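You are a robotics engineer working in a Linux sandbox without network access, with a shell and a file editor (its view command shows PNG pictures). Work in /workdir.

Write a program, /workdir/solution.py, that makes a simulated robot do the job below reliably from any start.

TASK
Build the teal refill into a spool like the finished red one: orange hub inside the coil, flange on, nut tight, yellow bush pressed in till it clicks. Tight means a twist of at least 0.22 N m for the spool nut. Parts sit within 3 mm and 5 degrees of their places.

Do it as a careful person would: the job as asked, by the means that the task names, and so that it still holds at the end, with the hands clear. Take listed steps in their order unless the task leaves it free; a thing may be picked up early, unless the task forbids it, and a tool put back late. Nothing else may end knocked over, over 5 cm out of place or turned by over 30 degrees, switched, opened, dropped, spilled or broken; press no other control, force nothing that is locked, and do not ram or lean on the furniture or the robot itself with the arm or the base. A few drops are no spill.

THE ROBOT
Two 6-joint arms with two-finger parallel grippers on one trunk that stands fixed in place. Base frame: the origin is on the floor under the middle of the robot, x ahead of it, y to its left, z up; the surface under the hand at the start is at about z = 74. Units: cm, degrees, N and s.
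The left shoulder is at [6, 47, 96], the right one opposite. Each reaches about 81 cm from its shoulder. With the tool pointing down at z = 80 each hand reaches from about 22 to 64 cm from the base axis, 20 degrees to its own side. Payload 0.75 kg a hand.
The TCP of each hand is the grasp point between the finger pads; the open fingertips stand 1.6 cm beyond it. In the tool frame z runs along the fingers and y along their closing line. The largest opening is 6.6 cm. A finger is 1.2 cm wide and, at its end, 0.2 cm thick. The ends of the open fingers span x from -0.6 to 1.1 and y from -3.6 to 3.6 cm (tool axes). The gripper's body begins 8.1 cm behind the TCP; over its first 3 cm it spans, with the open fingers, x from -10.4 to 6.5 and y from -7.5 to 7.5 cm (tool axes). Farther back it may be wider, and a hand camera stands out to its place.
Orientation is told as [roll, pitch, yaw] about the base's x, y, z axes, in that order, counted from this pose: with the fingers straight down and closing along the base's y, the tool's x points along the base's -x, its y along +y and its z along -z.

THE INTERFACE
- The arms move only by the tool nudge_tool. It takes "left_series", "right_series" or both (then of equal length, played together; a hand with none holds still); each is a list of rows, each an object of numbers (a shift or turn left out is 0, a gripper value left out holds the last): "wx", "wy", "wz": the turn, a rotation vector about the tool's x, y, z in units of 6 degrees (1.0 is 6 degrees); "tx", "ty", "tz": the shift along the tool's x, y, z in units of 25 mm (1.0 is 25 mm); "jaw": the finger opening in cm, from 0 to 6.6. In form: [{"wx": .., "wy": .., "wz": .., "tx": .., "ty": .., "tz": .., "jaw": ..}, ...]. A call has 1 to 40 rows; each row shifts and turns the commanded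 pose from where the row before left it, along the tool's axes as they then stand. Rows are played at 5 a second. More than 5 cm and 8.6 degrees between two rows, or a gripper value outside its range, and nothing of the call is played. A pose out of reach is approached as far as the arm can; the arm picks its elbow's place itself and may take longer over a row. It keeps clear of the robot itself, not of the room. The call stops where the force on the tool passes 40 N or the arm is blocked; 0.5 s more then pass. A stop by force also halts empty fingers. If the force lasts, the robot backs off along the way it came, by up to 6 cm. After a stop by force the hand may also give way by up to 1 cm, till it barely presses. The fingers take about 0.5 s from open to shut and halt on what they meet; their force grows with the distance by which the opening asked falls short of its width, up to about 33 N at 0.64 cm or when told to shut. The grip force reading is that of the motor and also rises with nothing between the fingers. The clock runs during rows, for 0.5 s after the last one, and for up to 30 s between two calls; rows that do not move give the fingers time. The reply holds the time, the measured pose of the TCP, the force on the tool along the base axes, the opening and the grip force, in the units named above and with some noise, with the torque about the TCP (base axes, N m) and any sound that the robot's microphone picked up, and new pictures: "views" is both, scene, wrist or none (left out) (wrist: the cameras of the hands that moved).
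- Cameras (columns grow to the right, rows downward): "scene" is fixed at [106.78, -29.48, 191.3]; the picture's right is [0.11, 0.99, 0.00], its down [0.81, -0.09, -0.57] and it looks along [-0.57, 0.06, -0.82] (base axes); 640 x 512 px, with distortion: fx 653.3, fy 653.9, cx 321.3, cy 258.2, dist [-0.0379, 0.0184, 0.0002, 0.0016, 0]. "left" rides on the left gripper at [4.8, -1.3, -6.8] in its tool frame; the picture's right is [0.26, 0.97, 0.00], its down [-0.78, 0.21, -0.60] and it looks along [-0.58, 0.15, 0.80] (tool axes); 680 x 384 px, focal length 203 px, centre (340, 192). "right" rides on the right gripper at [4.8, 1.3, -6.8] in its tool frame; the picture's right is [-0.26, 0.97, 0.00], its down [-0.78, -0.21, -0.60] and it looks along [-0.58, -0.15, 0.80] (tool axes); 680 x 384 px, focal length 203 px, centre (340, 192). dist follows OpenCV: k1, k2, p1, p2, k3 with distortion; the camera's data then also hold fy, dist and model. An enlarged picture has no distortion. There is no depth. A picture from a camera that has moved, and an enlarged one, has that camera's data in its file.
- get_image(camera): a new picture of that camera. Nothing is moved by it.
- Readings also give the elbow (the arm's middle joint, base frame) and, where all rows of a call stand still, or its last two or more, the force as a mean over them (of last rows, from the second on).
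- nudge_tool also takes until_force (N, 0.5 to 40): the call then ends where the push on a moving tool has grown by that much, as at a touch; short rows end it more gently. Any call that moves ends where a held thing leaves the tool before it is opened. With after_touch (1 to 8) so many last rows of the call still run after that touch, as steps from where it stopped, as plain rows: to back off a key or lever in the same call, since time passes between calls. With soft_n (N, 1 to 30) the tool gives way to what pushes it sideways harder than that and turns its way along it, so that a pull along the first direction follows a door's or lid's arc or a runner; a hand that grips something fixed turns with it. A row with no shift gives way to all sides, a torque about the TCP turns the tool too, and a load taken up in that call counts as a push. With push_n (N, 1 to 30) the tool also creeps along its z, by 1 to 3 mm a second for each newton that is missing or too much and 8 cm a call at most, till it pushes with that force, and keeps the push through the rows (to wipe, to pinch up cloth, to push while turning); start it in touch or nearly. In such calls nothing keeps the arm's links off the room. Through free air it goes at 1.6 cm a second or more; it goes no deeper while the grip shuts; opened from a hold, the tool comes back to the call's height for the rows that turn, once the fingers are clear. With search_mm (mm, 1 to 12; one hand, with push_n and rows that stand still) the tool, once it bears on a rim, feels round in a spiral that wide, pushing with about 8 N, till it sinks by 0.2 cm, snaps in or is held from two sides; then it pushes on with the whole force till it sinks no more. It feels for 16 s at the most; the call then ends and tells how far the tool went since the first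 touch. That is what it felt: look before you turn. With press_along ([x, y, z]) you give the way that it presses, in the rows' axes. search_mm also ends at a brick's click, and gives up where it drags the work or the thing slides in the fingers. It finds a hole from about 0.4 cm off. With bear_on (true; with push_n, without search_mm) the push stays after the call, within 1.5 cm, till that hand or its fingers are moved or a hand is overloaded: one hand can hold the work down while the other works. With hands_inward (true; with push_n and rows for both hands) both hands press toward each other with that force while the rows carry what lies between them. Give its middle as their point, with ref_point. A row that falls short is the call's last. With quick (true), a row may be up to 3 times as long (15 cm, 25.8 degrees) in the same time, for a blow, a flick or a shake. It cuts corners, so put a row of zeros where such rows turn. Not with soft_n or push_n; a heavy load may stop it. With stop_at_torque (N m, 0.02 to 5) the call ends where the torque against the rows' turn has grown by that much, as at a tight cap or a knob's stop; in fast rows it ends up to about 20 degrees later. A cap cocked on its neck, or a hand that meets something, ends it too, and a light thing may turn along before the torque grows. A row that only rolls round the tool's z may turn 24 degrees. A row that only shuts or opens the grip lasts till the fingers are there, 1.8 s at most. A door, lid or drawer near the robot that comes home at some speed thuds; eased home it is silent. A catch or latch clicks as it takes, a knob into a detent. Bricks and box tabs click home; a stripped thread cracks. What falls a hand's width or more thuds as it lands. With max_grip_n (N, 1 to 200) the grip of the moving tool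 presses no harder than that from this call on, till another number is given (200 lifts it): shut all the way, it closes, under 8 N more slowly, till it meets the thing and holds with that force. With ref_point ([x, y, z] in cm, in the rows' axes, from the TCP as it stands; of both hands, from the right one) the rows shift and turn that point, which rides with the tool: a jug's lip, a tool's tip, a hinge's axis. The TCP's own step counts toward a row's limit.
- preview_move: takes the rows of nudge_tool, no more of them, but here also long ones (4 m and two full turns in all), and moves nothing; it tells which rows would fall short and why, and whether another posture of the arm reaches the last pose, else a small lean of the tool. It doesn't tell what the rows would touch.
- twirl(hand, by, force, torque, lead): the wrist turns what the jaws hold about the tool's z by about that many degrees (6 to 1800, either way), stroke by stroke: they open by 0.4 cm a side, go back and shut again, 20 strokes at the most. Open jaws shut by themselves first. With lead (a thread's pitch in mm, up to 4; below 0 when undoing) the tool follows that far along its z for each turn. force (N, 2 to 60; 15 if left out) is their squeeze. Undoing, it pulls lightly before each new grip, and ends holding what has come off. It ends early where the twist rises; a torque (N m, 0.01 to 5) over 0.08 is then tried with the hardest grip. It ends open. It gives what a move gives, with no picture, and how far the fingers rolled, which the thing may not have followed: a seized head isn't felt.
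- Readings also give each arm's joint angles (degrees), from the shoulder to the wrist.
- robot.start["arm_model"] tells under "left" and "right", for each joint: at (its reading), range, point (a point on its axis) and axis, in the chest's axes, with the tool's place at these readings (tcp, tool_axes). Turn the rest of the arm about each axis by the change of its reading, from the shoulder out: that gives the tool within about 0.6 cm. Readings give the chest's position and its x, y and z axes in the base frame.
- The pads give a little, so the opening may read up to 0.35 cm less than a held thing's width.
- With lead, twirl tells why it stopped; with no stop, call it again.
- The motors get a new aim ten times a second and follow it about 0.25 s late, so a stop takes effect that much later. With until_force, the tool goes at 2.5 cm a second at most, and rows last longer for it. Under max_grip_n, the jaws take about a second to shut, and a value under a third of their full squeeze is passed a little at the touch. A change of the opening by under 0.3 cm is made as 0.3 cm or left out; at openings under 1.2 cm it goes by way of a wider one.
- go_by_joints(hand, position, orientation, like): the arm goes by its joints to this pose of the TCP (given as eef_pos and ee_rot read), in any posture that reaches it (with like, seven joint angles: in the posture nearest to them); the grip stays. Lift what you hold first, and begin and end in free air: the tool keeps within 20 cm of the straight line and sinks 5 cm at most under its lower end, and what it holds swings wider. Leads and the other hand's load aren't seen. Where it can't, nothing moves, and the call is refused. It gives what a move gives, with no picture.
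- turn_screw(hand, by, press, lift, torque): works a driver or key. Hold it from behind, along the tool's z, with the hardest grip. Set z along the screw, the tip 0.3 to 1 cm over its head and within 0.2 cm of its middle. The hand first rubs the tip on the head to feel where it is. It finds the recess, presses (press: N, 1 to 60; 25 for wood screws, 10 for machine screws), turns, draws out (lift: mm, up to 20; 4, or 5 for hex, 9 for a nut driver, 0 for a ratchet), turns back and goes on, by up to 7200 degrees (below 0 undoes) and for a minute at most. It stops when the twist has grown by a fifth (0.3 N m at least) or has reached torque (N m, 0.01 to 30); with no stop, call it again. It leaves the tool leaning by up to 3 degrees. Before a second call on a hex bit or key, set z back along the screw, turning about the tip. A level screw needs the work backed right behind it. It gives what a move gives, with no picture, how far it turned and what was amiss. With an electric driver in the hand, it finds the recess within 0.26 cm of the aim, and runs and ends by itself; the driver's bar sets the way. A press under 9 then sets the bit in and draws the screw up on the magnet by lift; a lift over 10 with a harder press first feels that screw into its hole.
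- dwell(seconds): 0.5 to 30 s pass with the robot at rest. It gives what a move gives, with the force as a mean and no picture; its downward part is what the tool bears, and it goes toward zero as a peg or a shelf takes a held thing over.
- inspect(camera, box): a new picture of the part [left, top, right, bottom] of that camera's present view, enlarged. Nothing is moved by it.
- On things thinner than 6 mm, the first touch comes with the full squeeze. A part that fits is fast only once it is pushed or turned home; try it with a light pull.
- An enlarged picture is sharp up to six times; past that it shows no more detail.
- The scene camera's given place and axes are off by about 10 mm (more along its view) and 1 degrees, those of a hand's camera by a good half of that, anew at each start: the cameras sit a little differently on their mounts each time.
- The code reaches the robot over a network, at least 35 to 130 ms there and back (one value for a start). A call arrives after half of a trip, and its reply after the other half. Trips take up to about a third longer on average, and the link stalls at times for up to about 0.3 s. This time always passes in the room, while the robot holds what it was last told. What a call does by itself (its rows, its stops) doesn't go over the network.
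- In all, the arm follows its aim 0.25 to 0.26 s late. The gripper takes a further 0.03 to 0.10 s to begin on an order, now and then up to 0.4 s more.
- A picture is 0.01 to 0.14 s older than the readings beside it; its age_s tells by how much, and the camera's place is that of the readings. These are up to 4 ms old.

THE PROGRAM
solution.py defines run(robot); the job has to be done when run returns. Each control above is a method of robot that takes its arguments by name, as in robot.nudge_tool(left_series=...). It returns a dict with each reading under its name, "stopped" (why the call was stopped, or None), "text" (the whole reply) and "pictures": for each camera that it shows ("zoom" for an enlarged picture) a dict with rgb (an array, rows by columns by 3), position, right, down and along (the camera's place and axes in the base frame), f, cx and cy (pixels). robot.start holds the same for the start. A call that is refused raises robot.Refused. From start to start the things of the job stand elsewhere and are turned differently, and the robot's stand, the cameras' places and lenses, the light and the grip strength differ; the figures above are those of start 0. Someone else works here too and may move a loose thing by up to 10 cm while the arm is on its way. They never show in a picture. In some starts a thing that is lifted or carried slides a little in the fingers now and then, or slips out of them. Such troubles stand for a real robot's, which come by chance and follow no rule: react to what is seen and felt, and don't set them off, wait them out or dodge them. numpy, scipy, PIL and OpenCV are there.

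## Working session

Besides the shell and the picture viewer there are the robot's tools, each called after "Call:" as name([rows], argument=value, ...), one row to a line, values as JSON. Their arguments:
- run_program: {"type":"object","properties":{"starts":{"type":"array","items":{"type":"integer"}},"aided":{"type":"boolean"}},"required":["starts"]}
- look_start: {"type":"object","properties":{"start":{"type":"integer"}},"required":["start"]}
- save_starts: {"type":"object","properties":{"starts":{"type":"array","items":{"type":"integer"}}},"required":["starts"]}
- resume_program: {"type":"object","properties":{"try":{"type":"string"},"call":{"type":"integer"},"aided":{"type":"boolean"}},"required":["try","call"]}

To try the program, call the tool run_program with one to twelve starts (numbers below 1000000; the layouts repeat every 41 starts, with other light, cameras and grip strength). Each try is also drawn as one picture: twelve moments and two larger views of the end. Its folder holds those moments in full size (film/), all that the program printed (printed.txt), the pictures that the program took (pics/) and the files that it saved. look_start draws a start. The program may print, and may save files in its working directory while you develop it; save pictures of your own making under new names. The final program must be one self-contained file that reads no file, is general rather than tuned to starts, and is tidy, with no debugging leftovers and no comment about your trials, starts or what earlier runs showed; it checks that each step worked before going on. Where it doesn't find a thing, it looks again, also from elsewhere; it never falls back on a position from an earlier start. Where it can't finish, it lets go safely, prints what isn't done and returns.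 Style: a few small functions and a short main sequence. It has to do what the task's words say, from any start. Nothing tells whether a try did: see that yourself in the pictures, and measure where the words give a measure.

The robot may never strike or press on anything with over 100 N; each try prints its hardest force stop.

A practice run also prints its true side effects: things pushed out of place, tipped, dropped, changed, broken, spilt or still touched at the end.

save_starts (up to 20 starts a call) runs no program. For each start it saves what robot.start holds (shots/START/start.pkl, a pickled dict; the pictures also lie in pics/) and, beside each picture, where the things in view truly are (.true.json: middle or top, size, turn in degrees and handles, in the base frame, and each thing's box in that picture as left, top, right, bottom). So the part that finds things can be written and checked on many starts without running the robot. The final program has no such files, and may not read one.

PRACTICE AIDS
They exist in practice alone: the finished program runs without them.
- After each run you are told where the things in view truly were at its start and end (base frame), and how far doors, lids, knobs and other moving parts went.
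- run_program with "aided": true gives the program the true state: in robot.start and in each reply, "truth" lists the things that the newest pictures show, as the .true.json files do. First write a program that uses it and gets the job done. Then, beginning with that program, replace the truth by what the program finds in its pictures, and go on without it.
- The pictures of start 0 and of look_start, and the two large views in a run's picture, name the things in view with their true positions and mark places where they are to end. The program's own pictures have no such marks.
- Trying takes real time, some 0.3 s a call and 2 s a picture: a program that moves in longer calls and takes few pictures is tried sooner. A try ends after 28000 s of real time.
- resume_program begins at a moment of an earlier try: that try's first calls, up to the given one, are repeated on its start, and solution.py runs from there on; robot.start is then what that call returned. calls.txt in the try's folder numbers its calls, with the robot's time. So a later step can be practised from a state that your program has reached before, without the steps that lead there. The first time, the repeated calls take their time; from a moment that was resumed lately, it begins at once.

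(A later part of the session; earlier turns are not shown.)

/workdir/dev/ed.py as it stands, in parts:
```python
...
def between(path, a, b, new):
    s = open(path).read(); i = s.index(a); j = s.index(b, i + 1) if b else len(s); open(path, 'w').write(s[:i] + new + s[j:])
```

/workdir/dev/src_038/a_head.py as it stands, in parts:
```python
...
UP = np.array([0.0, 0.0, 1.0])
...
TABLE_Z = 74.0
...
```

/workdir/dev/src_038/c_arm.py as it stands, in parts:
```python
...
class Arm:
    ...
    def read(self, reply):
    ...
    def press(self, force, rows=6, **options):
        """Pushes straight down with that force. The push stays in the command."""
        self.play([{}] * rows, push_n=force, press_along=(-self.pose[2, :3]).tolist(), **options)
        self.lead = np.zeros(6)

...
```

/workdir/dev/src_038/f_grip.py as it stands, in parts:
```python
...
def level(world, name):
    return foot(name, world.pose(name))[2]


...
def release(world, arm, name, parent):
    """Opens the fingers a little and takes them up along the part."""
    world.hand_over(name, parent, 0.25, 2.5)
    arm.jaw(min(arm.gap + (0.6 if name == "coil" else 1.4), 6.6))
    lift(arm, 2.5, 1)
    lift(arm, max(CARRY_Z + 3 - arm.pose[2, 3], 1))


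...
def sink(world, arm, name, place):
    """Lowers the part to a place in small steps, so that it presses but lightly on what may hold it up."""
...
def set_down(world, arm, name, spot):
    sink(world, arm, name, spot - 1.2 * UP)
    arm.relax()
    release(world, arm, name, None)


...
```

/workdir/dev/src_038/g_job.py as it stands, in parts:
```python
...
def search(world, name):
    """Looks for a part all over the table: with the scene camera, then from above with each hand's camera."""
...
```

```bash
cd /workdir; n=$(grep -m1 "passed its limit" runs/044_start180/log.txt | sed 's/^\[\([0-9]*\)\].*/\1/'); awk -v a=$((n-22)) -v b=$((n+3)) '{n=substr($1,2)+0; if (n>=a && n<=b) print}' runs/044_start180/log.txt | cut -c1-150 | tail -14;  awk -v a=$((n-16)) -v b=$((n+3)) '{n=substr($1,2)+0; if (n>=a && n<=b) print}' runs/044_start180/calls.log | cut -c1-150; echo; grep -n "MOVE_TO_SPOT left nut" runs/044_start209/log.txt; awk '{n=substr($1,2)+0; if (n>=215 && n<=250) print}' runs/044_start209/calls.log | cut -c1-150
```

```text
[308]    fit089 wrist nut sh0.75 n134 b1.00 reach1.9 d[-0.01 -0.03 -0.05] tilt[-0.3  -0.25]
[311] MOVE_TO_SPOT left coil (np.float64(30.0), 44, -1) [52.5  -6.75 74.  ]
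[311] PICK left coil (np.float64(30.0), 44, -1)
[314]    fit090 wrist coil sh0.93 n265 b1.00 reach3.0 d[-0.18  0.03 -0.2 ] tilt[-0.03  0.1 ]
[316]    fit091 wrist coil sh0.92 n240 b0.95 reach0.8 d[0.08 0.03 0.01] tilt[-0.02 -0.05]
[319]    settle 3: [-0.22  0.15  0.29] -> [-0.03 -0.   -0.09] [-0.6  0.2 -3.9]
[321]    fit092 wrist coil sh0.82 n169 b0.85 reach0.6 d[ 0.03  0.   -0.02] tilt[-0.01 -0.02]
[323]    settle 2: [-0.04 -0.16 -0.45] -> [-0.01  0.01  0.15] [0.3 0.4 1.1]
[326]    fit093 wrist coil sh0.73 n126 b0.83 reach1.3 d[-0.15  0.21  0.12] tilt[ 1.46 -0.64]
[327]   !! nudge_tool {} stopped in row 5 (left hand): the force on the tool passed its limit at 40 N (the readings are from after the  []
[327] TROUBLE in pick the left hand fell short: stopped in row 5 (left hand): the force on the tool passed its limit at 40 N (the readings are from af
[327] TROUBLE in move_to_spot the left hand fell short: stopped in row 5 (left hand): the force on the tool passed its limit at 40 N (the readings are
[327] RECOVER coil False
[312] t408.1 nudge l n3  p[29.69, 34.05, 98.23] r[-0.8, -18.3, -28.0] F[6.8, -3.4, 1.3] T[-0.07, -0.32, -0.04] gap 4.83 gf 0.1
[313] t412.7 nudge l n20  p[47.75, -4.07, 86.15] r[-4.1, -25.8, -23.9] F[-15.3, 20.6, -0.3] T[-0.36, -0.21, -0.05] gap 4.83 gf 0.0
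[315] t415.3 nudge l n6  p[50.22, -7.37, 81.01] r[-4.7, -43.0, -23.5] F[-1.3, 2.2, 4.8] T[0.26, 0.22, 0.19] gap 4.83 gf 0.1
[317] t417.2 nudge l n3  p[49.77, -7.28, 80.8] r[-4.2, -43.6, -21.0] F[5.6, -7.6, 0.7] T[-0.12, 0.08, 0.02] gap 4.83 gf 0.1
[318] t418.4 nudge l n3  p[49.74, -7.12, 80.79] r[-4.1, -43.1, -20.6] F[-5.5, 10.9, -1.1] T[-0.25, -0.22, -0.27] gap 4.83 gf 0.1
[319] t419.7 nudge l n3  p[49.91, -7.22, 81.38] r[-4.2, -43.2, -20.1] F[-6.8, 11.8, 0.3] T[-0.32, 0.0, -0.19] gap 4.83 gf 0.2
[320] t421.5 nudge l n6  p[50.08, -7.06, 78.79] r[-5.7, -43.5, -22.7] F[1.1, -1.4, 4.9] T[0.25, 0.26, 0.22] gap 4.83 gf 0.0
[322] t423.3 nudge l n3  p[49.99, -7.24, 78.39] r[-5.5, -44.0, -24.3] F[1.4, -3.8, 4.1] T[0.3, 0.15, 0.19] gap 4.83 gf 0.1
[323] t424.5 nudge l n3  p[49.95, -7.13, 78.11] r[-5.2, -43.7, -24.4] F[-5.9, 10.6, 5.7] T[-0.32, 0.06, -0.07] gap 4.86 gf 0.0
[324] t425.9 nudge l n3  p[50.09, -7.13, 78.24] r[-6.1, -43.7, -23.1] F[-0.4, -0.4, 3.8] T[0.14, 0.01, 0.15] gap 3.54 gf 33.4
[325] t427.6 nudge l n5  p[49.92, -6.96, 80.27] r[-3.7, -43.0, -25.3] F[11.2, -16.7, -12.7] T[-0.15, -0.26, -0.22] gap 3.54 gf 33.2
[327] t429.8 nudge l n6  p[49.73, -6.73, 81.44] r[-1.4, -40.6, -27.5] F[2.4, -5.0, 1.0] T[0.34, 0.18, 0.15] gap 3.54 gf 32.4
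[328] t432.2 nudge l n9  p[49.55, -6.51, 86.52] r[-0.7, -39.7, -28.1] F[1.7, -3.4, -11.3] T[-0.15, -0.29, -0.18] gap 3.54 gf 33.1
[330] t433.7 nudge l n3  p[49.58, -6.07, 87.82] r[-6.1, -42.8, -24.4] F[16.9, -25.0, -7.8] T[0.33, 0.19, 0.16] gap 3.54 gf 33.1

95:[225] MOVE_TO_SPOT left nut (np.float64(18.72236439524299), 44, 0) [58. -2. 74.]
[215] t258.1 nudge r n3  p[50.8, -28.6, 82.05] r[-0.5, -0.3, 26.0] F[-0.3, -0.5, 12.6] T[0.05, 0.21, -0.02] gap 2.07 gf 28.0
[216] t259.2 nudge r n2  p[50.8, -28.58, 82.06] r[-0.5, -0.3, 26.1] F[8.6, 3.0, -1.6] T[-0.22, 0.49, 0.0] gap 2.07 gf 28.4
[218] t260.9 nudge r n3  p[50.82, -28.58, 82.07] r[-0.5, -0.4, 26.1] F[6.5, 3.1, -0.6] T[-0.14, 0.32, 0.0] gap 3.45 gf 0.0
[219] t262.6 nudge r n5  p[50.65, -28.69, 84.56] r[-0.6, -0.3, 26.0] F[0.1, 0.3, -8.4] T[0.17, -0.32, -0.02] gap 3.45 gf 0.0
[220] t264.1 nudge r n4  p[50.69, -28.67, 86.68] r[-0.6, -0.3, 26.0] F[-0.1, -0.4, -8.0] T[0.22, -0.27, -0.02] gap 3.45 gf 0.1
[223] t266.4 nudge r n4  p[50.67, -28.67, 90.15] r[-0.6, -0.3, 25.9] F[-0.2, -0.6, -8.1] T[0.12, -0.32, -0.01] gap 3.45 gf 0.0
[224] t269.1 nudge r n10  p[29.92, -34.11, 98.43] r[-1.9, -18.9, 32.7] F[8.4, 3.9, 2.3] T[0.07, -0.02, -0.01] gap 3.45 gf 0.1
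[226] t270.9 nudge l n3  p[29.68, 33.44, 98.48] r[-3.3, -19.7, -27.2] F[-0.6, 0.5, -1.6] T[-0.09, -0.28, 0.03] gap 6.39 gf 0.1
[227] t274.6 nudge l n15  p[49.28, 12.53, 86.87] r[-2.2, -26.6, -17.6] F[-10.6, 10.1, 0.3] T[-0.21, -0.13, -0.01] gap 6.39 gf 0.1
[229] t277.1 nudge l n6  p[50.1, 13.12, 79.63] r[-1.1, -44.2, -16.4] F[1.4, -1.0, 3.8] T[0.05, -0.09, 0.24] gap 6.39 gf 0.1
[231] t279.1 nudge l n3  p[49.66, 13.15, 79.18] r[-1.7, -42.5, -15.7] F[1.1, -0.7, 1.5] T[0.22, -0.14, 0.16] gap 6.39 gf 0.0
[232] t280.3 nudge l n3  p[49.27, 13.25, 79.12] r[-1.0, -42.4, -14.6] F[1.3, 0.3, 0.9] T[-0.15, 0.09, -0.27] gap 6.39 gf 0.1
[233] t281.6 nudge l n3  p[49.56, 13.29, 79.26] r[-1.0, -43.3, -14.6] F[1.5, -2.9, 0.7] T[0.12, -0.05, 0.22] gap 6.39 gf 0.0
[234] t283.3 nudge l n5  p[49.48, 13.28, 76.45] r[-1.9, -42.5, -16.6] F[1.5, -1.9, 3.8] T[0.1, -0.14, 0.25] gap 6.39 gf 0.1
[236] t285.1 nudge l n3  p[49.68, 13.34, 76.36] r[-1.4, -43.1, -17.6] F[1.5, -1.7, 3.4] T[-0.03, 0.06, 0.06] gap 6.39 gf 0.0
[237] t286.3 nudge l n3  p[49.65, 13.35, 76.3] r[-1.5, -43.2, -17.5] F[0.5, -0.7, 3.4] T[-0.13, 0.16, -0.03] gap 6.39 gf 0.0
[238] t287.8 nudge l n3  p[49.6, 13.37, 76.29] r[-1.5, -43.2, -17.6] F[1.8, -2.9, 2.4] T[-0.03, 0.02, 0.05] gap 4.44 gf 28.4
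[239] t289.5 nudge l n5  p[49.68, 13.36, 79.44] r[-1.8, -43.5, -17.4] F[9.0, -9.3, -9.0] T[0.09, -0.09, 0.2] gap 4.44 gf 28.1
[241] t292.1 nudge l n6  p[49.65, 13.39, 85.59] r[-2.4, -43.8, -17.1] F[2.5, -0.9, -8.2] T[-0.18, -0.01, -0.24] gap 4.44 gf 28.2
[243] t295.4 nudge l n11  p[57.29, -1.73, 85.1] r[-2.0, -43.5, -24.4] F[-14.8, 18.4, 2.6] T[-0.1, -0.09, -0.09] gap 4.44 gf 28.5
[245] t297.9 nudge l n6  p[57.28, -1.93, 78.0] r[-3.2, -44.5, -23.3] F[-0.8, 1.4, 4.9] T[0.1, 0.15, 0.13] gap 4.44 gf 28.1
[247] t299.9 nudge l n3  p[57.52, -2.05, 77.98] r[-2.6, -44.9, -23.8] F[-12.6, 15.7, 6.0] T[-0.03, -0.01, -0.07] gap 4.44 gf 28.5
[248] t301.9 nudge l n6 {'push_n': 2} p[57.69, -2.21, 77.25] r[-3.5, -45.2, -22.6] F[-12.9, 15.5, 9.4] T[0.04, 0.28, 0.11] gap 4.44 gf 27.7
[249] t303.1 nudge l n3 {'push_n': 1} p[57.71, -2.26, 77.26] r[-3.5, -45.4, -22.7] F[2.5, -1.7, 4.2] T[0.09, 0.19, 0.21] gap 4.44 gf 28.4
```

```bash
cd /workdir && python3 - <<'E'
import sys; sys.path.insert(0,'dev')
from ed import *
p='src/f_grip.py'
between(p,"def set_down","def hold_over",'''def set_down(world, arm, name, spot):
    """Lets the part go once it bears lightly on the table."""
    sink(world, arm, name, spot + 0.3 * UP)
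    for force in 2, 5, 8:
        arm.press(force)
        if level(world, name) < TABLE_Z + 0.4:
            break
    arm.press(1, 3)
    release(world, arm, name, None)


''')
E
cat dev/drop.py; dev/build.sh abcdefg dev/debug.py dev/drop.py
```

```text
# ---- practice only: lets each part fall once on its way to the spool
DROP = {"hub", "flange", "nut", "bush"}
_carry = carry_to_spool
def carry_to_spool(world, arm, name):
    if name in DROP:
        DROP.discard(name)
        rng = np.random.default_rng(int(abs(world.robot.start["left_eef_pos"][0]) * 100) + len(DROP))
        off = rng.choice([1.0, 0.6, 0.25]) * max(SHAPES[name].radius + 2.7, arm.gap + 2.5)
        above = over_spool(world, 9.6)
        aside = holding_at(world, arm, name, above)[:3, :2] @ [2 * min(off / 5, 1), (1 if world.local[name][1, 3] > 1 else -1) * off]
        bring(world, arm, name, above + aside * [1, 1, 0])
        note("DROP", name, "off %.1f" % off)
        arm.play([{"jaw": 6.6}, {}, {}, {}, {}], max_grip_n=200)
        if name == "coil": arm.move(raised(arm.pose, 3))
        arm.jaw(0)
        check_hold(world, arm, name)
    return _carry(world, arm, name)
_search = search
def search(world, name):
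    _search(world, name); P = world.pose(name)
    note("   FOUND", name, apply(P, [0, 0, SHAPES[name].height / 2]), "tilt %.0f" % angle(P[:3, 2], UP), tru(name))
_mts = move_to_spot
def move_to_spot(world, arm, name, *a):
    _mts(world, arm, name, *a); P = world.pose(name)
    note("   LAID", name, apply(P, [0, 0, SHAPES[name].height / 2]), "tilt %.0f" % angle(P[:3, 2], UP), tru(name))
```

Call:
run_program(starts=[7,129,133,135,140,142], aided=true)

```text
start 7: the program ran to its end; ended at 2273 s after 378 calls; force stops 1, the hardest at 40 N; side effects: rf hub on the floor; picture: runs/045_start7/film.png
truly, at the start (base frame, cm): empty spool half middle [49.9, -8.5, 77.8], turned -85.0 degrees; teal refill coil middle [50.6, 11.1, 75.8], turned 31.0 degrees; orange hub middle [58.8, 27.4, 76.7], turned -88.0 degrees; top flange middle [45.6, -27.6, 74.9], turned -56.0 degrees; spool nut middle [51.5, 27.2, 75.1], turned -88.0 degrees; yellow bush middle [46.1, 27.1, 75.5], turned -88.0 degrees; purple parts tray middle [53.3, 27.3, 74.7], turned -88.0 degrees
truly, at the end (base frame, cm): empty spool half middle [46.2, -12.6, 77.8], turned -86.0 degrees; teal refill coil middle [46.3, -12.5, 76.2], turned 0.0 degrees; top flange middle [45.6, -27.6, 74.9], turned -56.0 degrees; spool nut middle [51.5, 27.2, 75.1], turned -88.0 degrees; yellow bush middle [46.1, 27.1, 75.5], turned -88.0 degrees; purple parts tray middle [53.3, 27.3, 74.7], turned -88.0 degrees
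Stopped: the hub cannot be found. Not done: hub inside the coil, flange on, nut on the spindle, nut tight, bush in the spindle, bush clicked home.

start 129: the program ran to its end; ended at 941 s after 614 calls; force stops 0; side effects: none; picture: runs/045_start129/film.png
truly, at the start (base frame, cm): empty spool half middle [47.0, -30.2, 77.8], turned -88.0 degrees; teal refill coil middle [37.5, -9.8, 75.8], turned 151.0 degrees; orange hub middle [48.2, 6.7, 76.7], turned -87.0 degrees; top flange middle [49.7, -50.6, 74.9], turned 126.0 degrees; spool nut middle [41.0, 6.4, 75.1], turned -87.0 degrees; yellow bush middle [35.6, 6.1, 75.5], turned -87.0 degrees; purple parts tray middle [42.8, 6.4, 74.7], turned -87.0 degrees
truly, at the end (base frame, cm): empty spool half middle [49.4, -27.3, 77.8], turned 49.0 degrees; teal refill coil middle [49.4, -27.4, 76.2], turned -97.0 degrees; orange hub middle [49.5, -27.3, 77.3], turned -9.0 degrees; top flange middle [49.4, -27.3, 78.9], turned -66.0 degrees; spool nut middle [49.4, -27.3, 80.5], turned 4.0 degrees; yellow bush middle [49.4, -27.3, 81.6], turned 166.0 degrees; purple parts tray middle [42.8, 6.4, 74.7], turned -87.0 degrees

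start 133: the program ran to its end; ended at 450 s after 242 calls; force stops 0; side effects: none; picture: runs/045_start133/film.png
truly, at the start (base frame, cm): empty spool half middle [58.8, -29.5, 77.8], turned -179.0 degrees; teal refill coil middle [55.8, -2.5, 75.8], turned 95.0 degrees; orange hub middle [58.1, 11.9, 76.7], turned -94.0 degrees; top flange middle [54.2, -48.1, 74.9], turned -32.0 degrees; spool nut middle [50.8, 12.4, 75.1], turned -94.0 degrees; yellow bush middle [45.4, 12.8, 75.5], turned -94.0 degrees; purple parts tray middle [52.6, 12.3, 74.7], turned -94.0 degrees
truly, at the end (base frame, cm): empty spool half middle [56.7, -29.9, 77.8], turned -179.0 degrees; teal refill coil middle [56.6, -30.0, 76.2], turned 69.0 degrees; orange hub middle [69.6, -40.4, 76.6], turned 8.0 degrees; top flange middle [54.2, -48.1, 74.9], turned -32.0 degrees; spool nut middle [50.8, 12.4, 75.1], turned -94.0 degrees; yellow bush middle [45.4, 12.8, 75.5], turned -94.0 degrees; purple parts tray middle [52.6, 12.3, 74.7], turned -94.0 degrees
Stopped: the hub is out of reach. Not done: hub inside the coil, flange on, nut on the spindle, nut tight, bush in the spindle, bush clicked home.

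start 135: the program ran to its end; ended at 2806 s after 316 calls; force stops 0; side effects: rf hub on the floor; picture: runs/045_start135/film.png
truly, at the start (base frame, cm): empty spool half middle [46.4, -32.2, 77.8], turned -72.0 degrees; teal refill coil middle [43.6, -9.9, 75.8], turned -50.0 degrees; orange hub middle [48.8, 7.2, 76.7], turned -88.0 degrees; top flange middle [49.1, -52.2, 74.9], turned 75.0 degrees; spool nut middle [41.5, 7.0, 75.1], turned -88.0 degrees; yellow bush middle [36.1, 6.8, 75.5], turned -88.0 degrees; purple parts tray middle [43.3, 7.0, 74.7], turned -88.0 degrees
truly, at the end (base frame, cm): empty spool half middle [46.5, -32.3, 77.8], turned -72.0 degrees; teal refill coil middle [46.5, -32.2, 76.2], turned -76.0 degrees; top flange middle [49.1, -52.3, 74.9], turned 75.0 degrees; spool nut middle [41.5, 7.0, 75.1], turned -88.0 degrees; yellow bush middle [36.1, 6.8, 75.5], turned -88.0 degrees; purple parts tray middle [43.3, 7.0, 74.7], turned -88.0 degrees
Stopped: the hub cannot be found. Not done: hub inside the coil, flange on, nut on the spindle, nut tight, bush in the spindle, bush clicked home.

start 140: the program ran to its end; ended at 1215 s after 816 calls; force stops 0; side effects: none; picture: runs/045_start140/film.png
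truly, at the start (base frame, cm): empty spool half middle [50.4, -17.5, 77.8], turned 21.0 degrees; teal refill coil middle [57.7, 1.1, 75.8], turned -173.0 degrees; orange hub middle [57.3, 17.0, 76.7], turned -93.0 degrees; top flange middle [46.0, -40.3, 74.9], turned 67.0 degrees; spool nut middle [50.0, 17.3, 75.1], turned -93.0 degrees; yellow bush middle [44.6, 17.6, 75.5], turned -93.0 degrees; purple parts tray middle [51.8, 17.2, 74.7], turned -93.0 degrees
truly, at the end (base frame, cm): empty spool half middle [51.9, -16.8, 77.8], turned 165.0 degrees; teal refill coil middle [51.9, -16.8, 76.2], turned -61.0 degrees; orange hub middle [51.9, -16.9, 77.3], turned 4.0 degrees; top flange middle [51.9, -16.9, 78.9], turned -115.0 degrees; spool nut middle [51.9, -16.8, 80.5], turned 2.0 degrees; yellow bush middle [51.9, -16.8, 81.6], turned 13.0 degrees; purple parts tray middle [51.8, 17.2, 74.7], turned -93.0 degrees

start 142: the program ran to its end; ended at 1188 s after 826 calls; force stops 0; side effects: none; picture: runs/045_start142/film.png
truly, at the start (base frame, cm): empty spool half middle [45.5, -19.7, 77.8], turned 162.0 degrees; teal refill coil middle [50.0, -2.2, 75.8], turned -82.0 degrees; orange hub middle [52.4, 15.9, 76.7], turned -87.0 degrees; top flange middle [52.8, -40.9, 74.9], turned -41.0 degrees; spool nut middle [45.1, 15.6, 75.1], turned -87.0 degrees; yellow bush middle [39.7, 15.3, 75.5], turned -87.0 degrees; purple parts tray middle [46.9, 15.7, 74.7], turned -87.0 degrees
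truly, at the end (base frame, cm): empty spool half middle [47.3, -18.0, 77.8], turned -18.0 degrees; teal refill coil middle [47.2, -17.9, 76.2], turned 86.0 degrees; orange hub middle [47.3, -18.0, 77.3], turned -66.0 degrees; top flange middle [47.4, -18.0, 78.9], turned 164.0 degrees; spool nut middle [47.3, -18.0, 80.5], turned 42.0 degrees; yellow bush middle [47.3, -18.0, 81.6], turned 55.0 degrees; purple parts tray middle [46.9, 15.7, 74.7], turned -87.0 degrees
```

```bash
cd /workdir && for r in 7 133 135; do echo == $r; grep -E "TROUBLE|!!|DROP|FOUND|LAID|MOVE_TO_SPOT|STAND_UP" runs/045_start$r/log.txt | awk '{k=$1; if ($2=="TROUBLE" && k==p) next; p=($2=="TROUBLE")?k:""; print}' | sed 's/np.float64//g' | cut -c1-150 | head -17; done
```

```text
== 7
[27] MOVE_TO_SPOT right half ((0.0), 8, 0) [ 46.   -12.25  74.  ]
[58]    LAID half [ 46.25 -12.29  77.78] tilt 0 TRUE [45.9, -12.8, 77.8] foot 74.0 tilt 0 yaw -86.0
[61] MOVE_TO_SPOT left coil ((15.0), 0, -1) [40.25  2.   74.  ]
[88]    LAID coil [40.79  2.13 75.83] tilt 0 TRUE [40.5, 1.9, 75.8] foot 74.0 tilt 0 yaw 16.0
[132] MOVE_TO_SPOT left hub ((0.0), 0, 0) [38.5   1.75 74.  ]
[162]    LAID hub [38.35  1.85 76.45] tilt 1 TRUE [38.1, 2.0, 76.3] foot 74.0 tilt 0 yaw -123.0
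[169] TROUBLE in pick the hub is not where it was
[175]    FOUND hub [44.23  3.96 76.46] tilt 0 TRUE [44.0, 3.8, 76.3] foot 74.0 tilt 0 yaw -122.0
[193] DROP hub off 1.9
[194]   !! nudge_tool {'max_grip_n': 200}  ['heard: thud']
[195] TROUBLE in put_on the hub slipped out of the fingers
[221] TROUBLE in search the hub cannot be found
[261] TROUBLE in search the hub cannot be found
[266]    FOUND hub [ 47.57 -13.71  77.53] tilt 180 TRUE [10.9, -25.1, 3.2] foot -0.5 tilt 90 yaw -137.0
[276] STAND_UP hub
[277] MOVE_TO_SPOT right hub ((0.0), 0, 0) [ 46.25 -39.75  74.  ] ((0.0), 0)
[288]   !! nudge_tool {} stopped in row 3 (right hand): the force on the tool passed its limit at 40 N (the readings are from after the []
== 133
[27] MOVE_TO_SPOT right half ((0.0), 4, 0) [ 56.25 -30.25  74.  ]
[57]    LAID half [ 56.51 -30.18  77.82] tilt 0 TRUE [56.6, -30.0, 77.8] foot 74.0 tilt 0 yaw -179.0
[96] MOVE_TO_SPOT left hub ((0.0), 20, 0) [38.5  -1.75 74.  ]
[124]    LAID hub [38.62 -1.88 76.3 ] tilt 0 TRUE [38.2, -1.9, 76.3] foot 74.0 tilt 0 yaw -117.0
[131] TROUBLE in pick the hub is not where it was
[137]    FOUND hub [40.99 -5.83 76.51] tilt 0 TRUE [40.8, -5.7, 76.3] foot 74.0 tilt 0 yaw -116.0
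[156] DROP hub off 7.4
[158] TROUBLE in put_on the hub slipped out of the fingers
[164]    FOUND hub [ 69.51 -40.77  76.85] tilt 90 TRUE [69.6, -40.4, 76.6] foot 73.0 tilt 90 yaw 8.0
[166] STAND_UP hub
[168] MOVE_TO_SPOT left hub None [43.5 31.5 74. ] None
[168] TROUBLE in pick the hub is out of reach
[188]    FOUND hub [ 69.54 -40.81  76.83] tilt 90 TRUE [69.6, -40.4, 76.6] foot 73.0 tilt 90 yaw 8.0
[190] STAND_UP hub
[192] MOVE_TO_SPOT left hub None [43.75 31.25 74.  ] None
[192] TROUBLE in pick the hub is out of reach
[196]    FOUND hub [ 69.55 -40.81  76.85] tilt 90 TRUE [69.6, -40.4, 76.6] foot 73.0 tilt 90 yaw 8.0
== 135
[65] MOVE_TO_SPOT left hub ((0.0), 8, 0) [28.75 -1.75 74.  ]
[94]    LAID hub [28.87 -2.09 76.34] tilt 0 TRUE [28.1, -1.9, 76.3] foot 74.0 tilt 0 yaw -114.0
[110] DROP hub off 7.6
[112]   !! nudge_tool {}  ['heard: thud']
[112] TROUBLE in put_on the hub slipped out of the fingers
[138] TROUBLE in search the hub cannot be found
[162] TROUBLE in search the hub cannot be found
[202] TROUBLE in search the hub cannot be found
[226] TROUBLE in search the hub cannot be found
[250] TROUBLE in search the hub cannot be found
[290] TROUBLE in search the hub cannot be found
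[314] TROUBLE in search the hub cannot be found
```

```bash
cd /workdir && cat > dev/t_slip.py <<'E'
import glob,re,sys
n=0
for d in sorted(sum([glob.glob('/workdir/runs/%s_*'%k) for k in sys.argv[1:]],[])):
    try: L=open(d+'/log.txt').read().split('\n'); C={int(l[1:l.index(']')]):l for l in open(d+'/calls.log')}
    except OSError: continue
    n+=1; part=None; last=-9
    for i,l in enumerate(L):
        m=re.match(r'\[(\d+)\] PICK (\w+) (\w+)',l)
        if m: part=m.group(3); side=m.group(2); pc=int(m.group(1))
        if re.search('!!.*left the tool|TROUBLE.*slipped out',l):
            c=int(l[1:l.index(']')])
            if c-last<3: continue
            last=c; ks=[k for k in C if k<=c][-2:]
            z=[re.search(r' p\[(.*?)\]',C[k]).group(1) for k in ks]
            ph=[x.split()[3] for x in L[i:i+3] if 'TROUBLE' in x][:1]
            print(d.split('/')[-1].ljust(13),side[0],part.ljust(6),ph,z,'STAND' if any('STAND_UP '+part in x for x in L[i:]) else '')
print(n,'runs')
E
python3 dev/t_slip.py 021 022 023 024 025 026 027 028 029 030 031 032 037 038 043 044
```

```text
021_start0    r bush   ['carry_to_spool'] ['35.45, 6.76, 87.22', '49.21, -23.72, 88.1'] 
021_start4    r coil   ['pick'] ['47.24, -8.69, 80.49', '47.48, -8.56, 85.6'] 
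021_start4    r hub    ['lower'] ['50.58, -29.32, 90.21', '50.8, -29.13, 88.88'] 
021_start4    r flange ['pick'] ['57.28, -48.83, 79.05', '57.23, -48.76, 86.15'] 
022_start13   r hub    ['pick'] ['28.06, -3.73, 78.79', '28.02, -3.74, 81.9'] 
023_start55   r flange ['carry_to_spool'] ['55.5, -33.84, 85.84', '53.43, -24.32, 85.93'] 
024_start1    r coil   ['put_on'] ['44.89, -24.94, 91.61', '44.97, -24.91, 91.82'] 
024_start1    r hub    ['put_on'] ['44.71, -28.19, 86.36', '44.71, -28.17, 86.38'] 
024_start1    r flange ['put_on'] ['44.62, -26.54, 85.59', '44.64, -26.53, 85.59'] 
024_start1    r nut    ['put_on'] ['44.96, -27.16, 85.67', '44.96, -27.16, 85.69'] 
024_start1    r bush   ['put_on'] ['45.48, -22.87, 86.39', '45.48, -22.87, 86.41'] STAND
024_start18   r coil   ['pick'] ['54.3, -19.76, 80.96', '54.32, -19.65, 88.44'] 
024_start18   r coil   ['put_on'] ['50.2, -32.31, 91.68', '50.24, -32.27, 91.94'] 
024_start18   r hub    ['put_on'] ['54.27, -43.81, 86.48', '54.29, -43.82, 86.48'] 
024_start18   r flange ['put_on'] ['54.33, -51.96, 85.59', '54.35, -52.01, 85.59'] 
024_start18   r nut    ['put_on'] ['53.71, -43.91, 85.52', '53.7, -43.87, 85.51'] 
024_start18   r bush   ['put_on'] ['56.19, -42.53, 87.36', '56.19, -42.53, 87.36'] STAND
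024_start2    r coil   ['put_on'] ['53.29, -30.8, 91.0', '53.33, -30.82, 91.21'] 
024_start2    r hub    ['put_on'] ['51.22, -37.94, 86.32', '51.26, -37.93, 86.36'] 
024_start3    r coil   ['put_on'] ['36.26, -38.73, 91.54', '36.28, -38.6, 91.62'] 
024_start3    r hub    ['put_on'] ['38.0, -29.98, 86.73', '37.99, -29.98, 86.74'] 
024_start3    r flange ['put_on'] ['38.75, -34.98, 86.18', '38.78, -34.96, 86.17'] 
024_start3    r nut    ['put_on'] ['36.57, -30.07, 86.12', '36.55, -30.08, 86.12'] 
024_start3    r bush   ['put_on'] ['39.36, -28.31, 86.57', '39.36, -28.32, 86.59'] STAND
025_start1    r hub    ['put_on'] ['48.23, -28.23, 86.85', '48.24, -28.22, 86.89'] 
025_start1    r bush   ['put_on'] ['49.98, -23.77, 87.51', '50.0, -23.76, 87.51'] STAND
025_start2    r coil   ['pick'] ['51.57, -12.18, 80.49', '51.78, -12.13, 88.26'] 
025_start2    r hub    ['put_on'] ['53.65, -37.14, 86.87', '53.65, -37.08, 86.87'] 
025_start2    r bush   ['put_on'] ['55.84, -36.13, 86.64', '55.98, -36.1, 86.62'] STAND
025_start3    r hub    ['put_on'] ['36.92, -39.59, 86.63', '36.82, -39.64, 86.63'] 
025_start3    r bush   ['put_on'] ['38.85, -37.68, 86.31', '38.87, -37.69, 86.31'] STAND
026_start1    r coil   ['pick'] ['49.5, -8.84, 80.62', '49.61, -8.8, 87.39'] 
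026_start1    r hub    ['put_on'] ['48.61, -28.3, 86.14', '48.61, -28.28, 86.17'] 
026_start1    r bush   ['put_on'] ['50.22, -23.42, 87.25', '50.23, -23.42, 87.25'] STAND
026_start18   r coil   ['pick'] ['54.28, -19.65, 78.48', '54.05, -19.74, 81.21'] 
026_start18   r hub    ['pick'] ['34.22, -5.76, 76.67', '34.23, -5.8, 79.82'] 
026_start18   r hub    ['put_on'] ['51.24, -34.63, 87.29', '51.24, -34.63, 87.3'] 
026_start18   r bush   ['put_on'] ['52.09, -34.55, 86.65', '52.07, -34.55, 86.66'] STAND
026_start2    r coil   ['lower'] ['49.78, -35.1, 88.31', '49.93, -35.23, 81.05'] 
026_start2    r hub    ['put_on'] ['53.3, -37.29, 86.5', '53.33, -37.32, 86.56'] 
026_start2    r bush   ['put_on'] ['54.77, -35.83, 87.02', '54.79, -35.87, 87.01'] STAND
026_start3    r hub    ['put_on'] ['37.22, -39.43, 86.49', '37.25, -39.52, 86.48'] 
026_start3    r bush   ['put_on'] ['41.31, -38.2, 86.3', '41.3, -38.18, 86.31'] STAND
031_start41   r coil   ['pick'] ['40.23, -4.88, 80.86', '40.13, -4.78, 88.47'] 
032_start51   r half   ['pick'] ['59.25, -29.29, 82.34', '59.07, -29.34, 85.46'] 
032_start51   r coil   ['carry_to_spool'] ['58.91, -34.57, 88.25', '53.81, -27.96, 89.46'] 
032_start56   r coil   ['pick'] ['46.27, -7.95, 81.35', '46.41, -7.92, 88.7'] 
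032_start60   r flange ['carry_to_spool'] ['53.12, -41.03, 85.74', '49.94, -28.75, 85.73'] 
037_start92   r flange ['pick'] ['54.46, -48.07, 79.13', '54.33, -48.08, 85.91'] 
037_start95   r coil   ['pick'] ['30.45, -7.18, 80.91', '30.45, -7.15, 88.21'] 
037_start99   r flange ['pick'] ['46.39, -39.99, 78.93', '46.5, -40.11, 85.87'] 
038_start126  r hub    ['pick'] ['42.48, -2.51, 80.65', '42.51, -2.5, 87.66'] 
043_start261  r coil   ['carry_to_spool'] ['55.42, -27.02, 88.23', '56.22, -32.42, 88.59'] 
043_start261  r coil   ['pick'] ['52.45, -19.29, 80.99', '52.66, -19.23, 88.19'] 
043_start261  r flange ['pick'] ['58.67, -54.06, 76.17', '58.96, -54.09, 79.48'] 
043_start291  r coil   ['pick'] ['47.57, -8.66, 80.81', '47.75, -8.63, 88.79'] 
93 runs
```

```bash
cd /workdir && for r in 129 140 142; do echo == $r; grep -E "TROUBLE|!!|DROP|FOUND|LAID" runs/045_start$r/log.txt | grep -v "slipped out\|search_mm\|snap" | awk '{k=$1; if ($2=="TROUBLE" && k==p) next; p=($2=="TROUBLE")?k:""; print}' | sed 's/np.float64//g; s/\[ *[0-9.]* *[-0-9.]* *[0-9.]* *\] tilt/tilt/' | cut -c1-110 | head -22; done
```

```text
== 129
[89]    LAID hub tilt 0 TRUE [28.0, -3.0, 76.3] foot 74.0 tilt 0 yaw -108.0
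[105] DROP hub off 4.5
[113]    FOUND hub tilt 0 TRUE [47.1, -34.5, 80.3] foot 78.0 tilt 0 yaw -150.0
[180] DROP flange off 9.7
[188]    FOUND flange tilt 19 TRUE [49.0, -42.0, 77.0] foot 73.1 tilt 19 yaw 142.0
[264] DROP nut off 4.2
[272]    FOUND nut tilt 18 TRUE [45.0, -33.0, 79.8] foot 78.4 tilt 18 yaw -125.0
[292]   !! nudge_tool {} stopped in row 6 (right hand): the held thing left the tool; the commanded pose is no
[292] TROUBLE in carry_to_spool the right hand fell short: stopped in row 6 (right hand): the held thing left 
[298]    FOUND nut tilt 18 TRUE [48.9, -33.2, 79.8] foot 78.2 tilt 18 yaw -130.0
[337] TROUBLE in put_on the nut does not sit right
[355]    FOUND nut tilt 1 TRUE [47.2, -29.1, 81.1] foot 80.4 tilt 0 yaw -126.0
[468] DROP bush off 2.9
[482]    FOUND bush tilt 62 TRUE [46.9, -30.7, 79.5] foot 77.5 tilt 62 yaw -33.0
[513]    LAID bush tilt 62 TRUE [44.4, -45.1, 75.0] foot 73.1 tilt 62 yaw -8.0
[542]    LAID bush tilt 0 TRUE [44.3, -45.2, 75.0] foot 74.0 tilt 0 yaw 160.0
[548] TROUBLE in pick the bush is not where it was
[554]    FOUND bush tilt 0 TRUE [38.5, -40.1, 75.0] foot 74.0 tilt 0 yaw 153.0
== 140
[60]    LAID coil tilt 0 TRUE [40.4, -1.7, 75.8] foot 74.0 tilt 0 yaw 173.0
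[126]    LAID hub tilt 0 TRUE [38.5, -1.2, 76.3] foot 74.0 tilt 0 yaw -119.0
[147] DROP hub off 4.6
[155]    FOUND hub tilt 0 TRUE [51.5, -22.0, 80.3] foot 78.0 tilt 0 yaw -144.0
[221] DROP flange off 5.8
[229]    FOUND flange tilt 19 TRUE [53.3, -28.5, 77.1] foot 73.5 tilt 19 yaw 84.0
[329]    LAID nut tilt 1 TRUE [38.4, -1.7, 74.7] foot 74.0 tilt 0 yaw -115.0
[349] DROP nut off 4.2
[357]    FOUND nut tilt 0 TRUE [50.4, -22.7, 79.1] foot 78.4 tilt 0 yaw -142.0
[507] TROUBLE in move_to_spot the bush did not stay where it was set down
[513]    FOUND bush tilt 90 TRUE [37.4, -3.3, 75.2] foot 73.5 tilt 90 yaw -175.0
[544]    LAID bush tilt 90 TRUE [43.1, -36.0, 75.2] foot 73.5 tilt 90 yaw -163.0
[574]    LAID bush tilt 0 TRUE [43.3, -36.2, 75.0] foot 74.0 tilt 0 yaw 82.0
[580] TROUBLE in pick the bush is not where it was
[586]    FOUND bush tilt 62 TRUE [50.4, -30.4, 75.0] foot 73.1 tilt 62 yaw 79.0
[617]    LAID bush tilt 62 TRUE [56.4, -41.3, 75.0] foot 73.1 tilt 62 yaw -44.0
[651]    LAID bush tilt 0 TRUE [56.2, -41.6, 75.0] foot 74.0 tilt 0 yaw 118.0
[666] DROP bush off 1.2
[686]    FOUND bush tilt 62 TRUE [50.2, -28.6, 75.0] foot 73.1 tilt 62 yaw -7.0
[721]    LAID bush tilt 62 TRUE [55.5, -38.9, 75.0] foot 73.1 tilt 62 yaw 176.0
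[753]    LAID bush tilt 1 TRUE [55.9, -39.1, 75.0] foot 74.0 tilt 0 yaw -13.0
== 142
[91]    LAID hub tilt 0 TRUE [33.8, -1.9, 76.3] foot 74.0 tilt 0 yaw -104.0
[110] DROP hub off 1.9
[118]    FOUND hub tilt 90 TRUE [64.7, -29.8, 76.6] foot 73.2 tilt 90 yaw 173.0
[151]    LAID hub tilt 91 TRUE [42.4, -49.0, 76.6] foot 73.4 tilt 90 yaw 179.0
[181]    LAID hub tilt 0 TRUE [42.9, -48.0, 76.3] foot 74.0 tilt 0 yaw 72.0
[245] DROP flange off 5.8
[253]    FOUND flange tilt 19 TRUE [48.2, -30.7, 77.1] foot 73.1 tilt 19 yaw -20.0
[268]   !! nudge_tool {} stopped in row 5 (right hand): the held thing left the tool; the commanded pose is no
[268] TROUBLE in pick the right hand fell short: stopped in row 5 (right hand): the held thing left the tool; 
[274]    FOUND flange tilt 19 TRUE [48.2, -30.6, 77.1] foot 73.1 tilt 19 yaw -25.0
[372]    LAID nut tilt 1 TRUE [33.4, -2.2, 74.7] foot 74.0 tilt 0 yaw -110.0
[390] DROP nut off 4.2
[398]    FOUND nut tilt 0 TRUE [46.3, -23.4, 79.1] foot 78.4 tilt 0 yaw -136.0
[408] TROUBLE in pick the nut is not between the fingers
[414]    FOUND nut tilt 0 TRUE [46.3, -23.4, 79.1] foot 78.4 tilt 0 yaw -136.0
[424] TROUBLE in pick the nut is not between the fingers
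[446]    FOUND nut tilt 0 TRUE [46.3, -23.4, 79.1] foot 78.4 tilt 0 yaw -136.0
[453] TROUBLE in pick the nut is not where it was
[459]    FOUND nut tilt 0 TRUE [46.3, -23.4, 79.1] foot 78.4 tilt 0 yaw -136.0
[466] TROUBLE in pick the nut is not where it was
[472]    FOUND nut tilt 0 TRUE [46.3, -23.4, 79.1] foot 78.4 tilt 0 yaw -136.0
[533] TROUBLE in regrip_nut the nut is not seen on the spindle
```

```bash
cd /workdir && awk -v a=490 -v b=507 '{n=substr($1,2)+0; if (n>=a && n<=b) print}' runs/045_start140/log.txt | cut -c1-130 | tail -9;  awk -v a=492 -v b=507 '{n=substr($1,2)+0; if (n>=a && n<=b) print}' runs/045_start140/calls.log | cut -c1-150; for r in 037_start87 038_start124 043_start294 045_start142; do echo == $r; grep -B4 -m1 "not seen on the spindle" runs/$r/log.txt | cut -c1-150; done
```

```text
[492]    fit180 wrist bush sh0.83 n91 b0.78 reach1.1 d[0.1  0.   0.03] tilt[-0.81  0.7 ]
[494]    fit181 wrist bush sh0.83 n91 b0.64 reach0.7 d[ 0.02  0.   -0.02] tilt[-0.49  0.57]
[496]    fit182 wrist bush sh0.90 n99 b0.78 reach0.7 d[ 0.01 -0.01 -0.01] tilt[ 0.59 -0.54]
[498]    fit183 wrist bush sh0.81 n89 b0.62 reach0.7 d[-0.01  0.01  0.01] tilt[ 0.19 -0.62]
[498] SET_DOWN left bush [37.   -1.75 74.  ]
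[507]    fit184 wrist bush sh0.20 n26 b0.18 reach1.9 d[-0.18 -1.12  1.25] tilt[  4.24 -10.43]
[507] TROUBLE in move_to_spot the bush did not stay where it was set down
[507] TROUBLE in put_on the bush did not stay where it was set down
[507] RECOVER bush False
[493] t674.7 nudge l n6  p[44.47, 17.17, 86.22] r[0.4, -3.1, -36.0] F[-0.3, -0.3, -7.6] T[-0.26, -0.23, -0.01] gap 2.36 gf 27.0
[495] t678.2 nudge l n13  p[37.55, -1.71, 86.34] r[1.8, -2.8, -55.3] F[-8.6, 14.4, 0.4] T[0.15, 0.17, 0.03] gap 2.36 gf 27.4
[497] t680.4 nudge l n6  p[37.27, -1.96, 78.68] r[1.4, -3.3, -55.7] F[0.6, -1.4, 3.4] T[0.32, 0.08, -0.02] gap 2.36 gf 27.1
[499] t681.9 nudge l n3  p[37.28, -2.0, 78.06] r[0.6, -3.0, -55.7] F[-12.1, 19.9, 2.2] T[-0.18, -0.25, -0.03] gap 2.36 gf 26.6
[500] t683.1 nudge l n3  p[37.38, -2.16, 77.95] r[0.6, -3.6, -55.4] F[11.8, -18.8, -3.7] T[0.3, 0.13, -0.01] gap 2.36 gf 26.8
[501] t684.3 nudge l n3  p[37.14, -1.81, 77.1] r[0.5, -3.2, -55.4] F[8.0, -12.1, -6.4] T[-0.22, -0.25, -0.04] gap 2.36 gf 27.5
[502] t686.1 nudge l n6 {'push_n': 2} p[37.25, -1.99, 77.13] r[0.5, -3.8, -55.4] F[3.7, -8.0, -0.2] T[0.32, 0.07, 0.0] gap 2.36 gf 26.8
[503] t687.2 nudge l n3 {'push_n': 1} p[37.27, -2.04, 77.13] r[0.5, -4.0, -55.4] F[-2.8, 3.5, 2.2] T[0.32, 0.09, -0.03] gap 2.36 gf 26.8
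[504] t689.1 nudge l n3  p[37.28, -2.03, 77.16] r[0.6, -4.0, -55.4] F[-1.5, 2.7, 0.2] T[-0.1, 0.1, 0.0] gap 3.72 gf 0.1
[505] t690.7 nudge l n5  p[37.2, -1.82, 78.9] r[0.7, -3.5, -55.3] F[2.4, -3.8, -8.1] T[-0.22, -0.24, -0.05] gap 3.72 gf 0.1
[506] t692.5 nudge l n6  p[37.23, -1.87, 86.99] r[0.7, -3.5, -55.1] F[1.8, -0.8, -7.3] T[-0.28, -0.16, -0.03] gap 3.72 gf 0.2
== 037_start87
[265] REGRIP_NUT right
[267]    fit105 wrist flange sh0.88 n115 b0.00 reach1.6 d[-0.19 -0.03 -0.  ] tilt[-0.02  0.05]
[268]    fit106 wrist half sh0.98 n50 b1.00 reach0.6 d[0.01 0.   0.02] tilt[-0.22 -0.15]
[269]    fit107 wrist nut sh0.35 n39 b0.80 reach0.4 d[-0.04 -0.01  0.12] tilt[0.37 1.44]
[269] TROUBLE in regrip_nut the nut is not seen on the spindle
== 038_start124
[317] REGRIP_NUT right
[319]    fit124 wrist flange sh0.94 n144 b0.00 reach1.6 d[-0.23 -0.15  0.  ] tilt[0.1  0.04]
[320]    fit125 wrist half sh0.48 n25 b0.50 reach0.6 d[ 0.32 -0.13  0.85] tilt[0.24 0.72]
[321]    fit126 wrist nut sh0.41 n64 b0.96 reach0.6 d[ 0.01 -0.03  0.08] tilt[-0.07 -0.28]
[321] TROUBLE in regrip_nut the nut is not seen on the spindle
== 043_start294
[404] REGRIP_NUT right
[406]    fit149 wrist flange sh0.90 n131 b0.00 reach1.6 d[-0.11 -0.18 -0.  ] tilt[-0.04  0.32]
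[407]    fit150 wrist half sh1.00 n51 b1.00 reach0.6 d[ 0.   -0.04  0.02] tilt[-0.15  0.12]
[408]    fit151 wrist nut sh0.42 n47 b0.69 reach0.4 d[0.03 0.   0.05] tilt[-0.01 -1.57]
[408] TROUBLE in regrip_nut the nut is not seen on the spindle
== 045_start142
[529] REGRIP_NUT right
[531]    fit257 wrist flange sh0.86 n130 b0.00 reach1.6 d[-0.24 -0.31 -0.07] tilt[0.08 0.26]
[532]    fit258 wrist half sh1.00 n50 b1.00 reach0.6 d[-0.05  0.01 -0.1 ] tilt[-0.06 -0.41]
[533]    fit259 wrist nut sh0.38 n58 b0.91 reach0.4 d[ 0.1  -0.02  0.22] tilt[-0.03 -0.57]
[533] TROUBLE in regrip_nut the nut is not seen on the spindle
```

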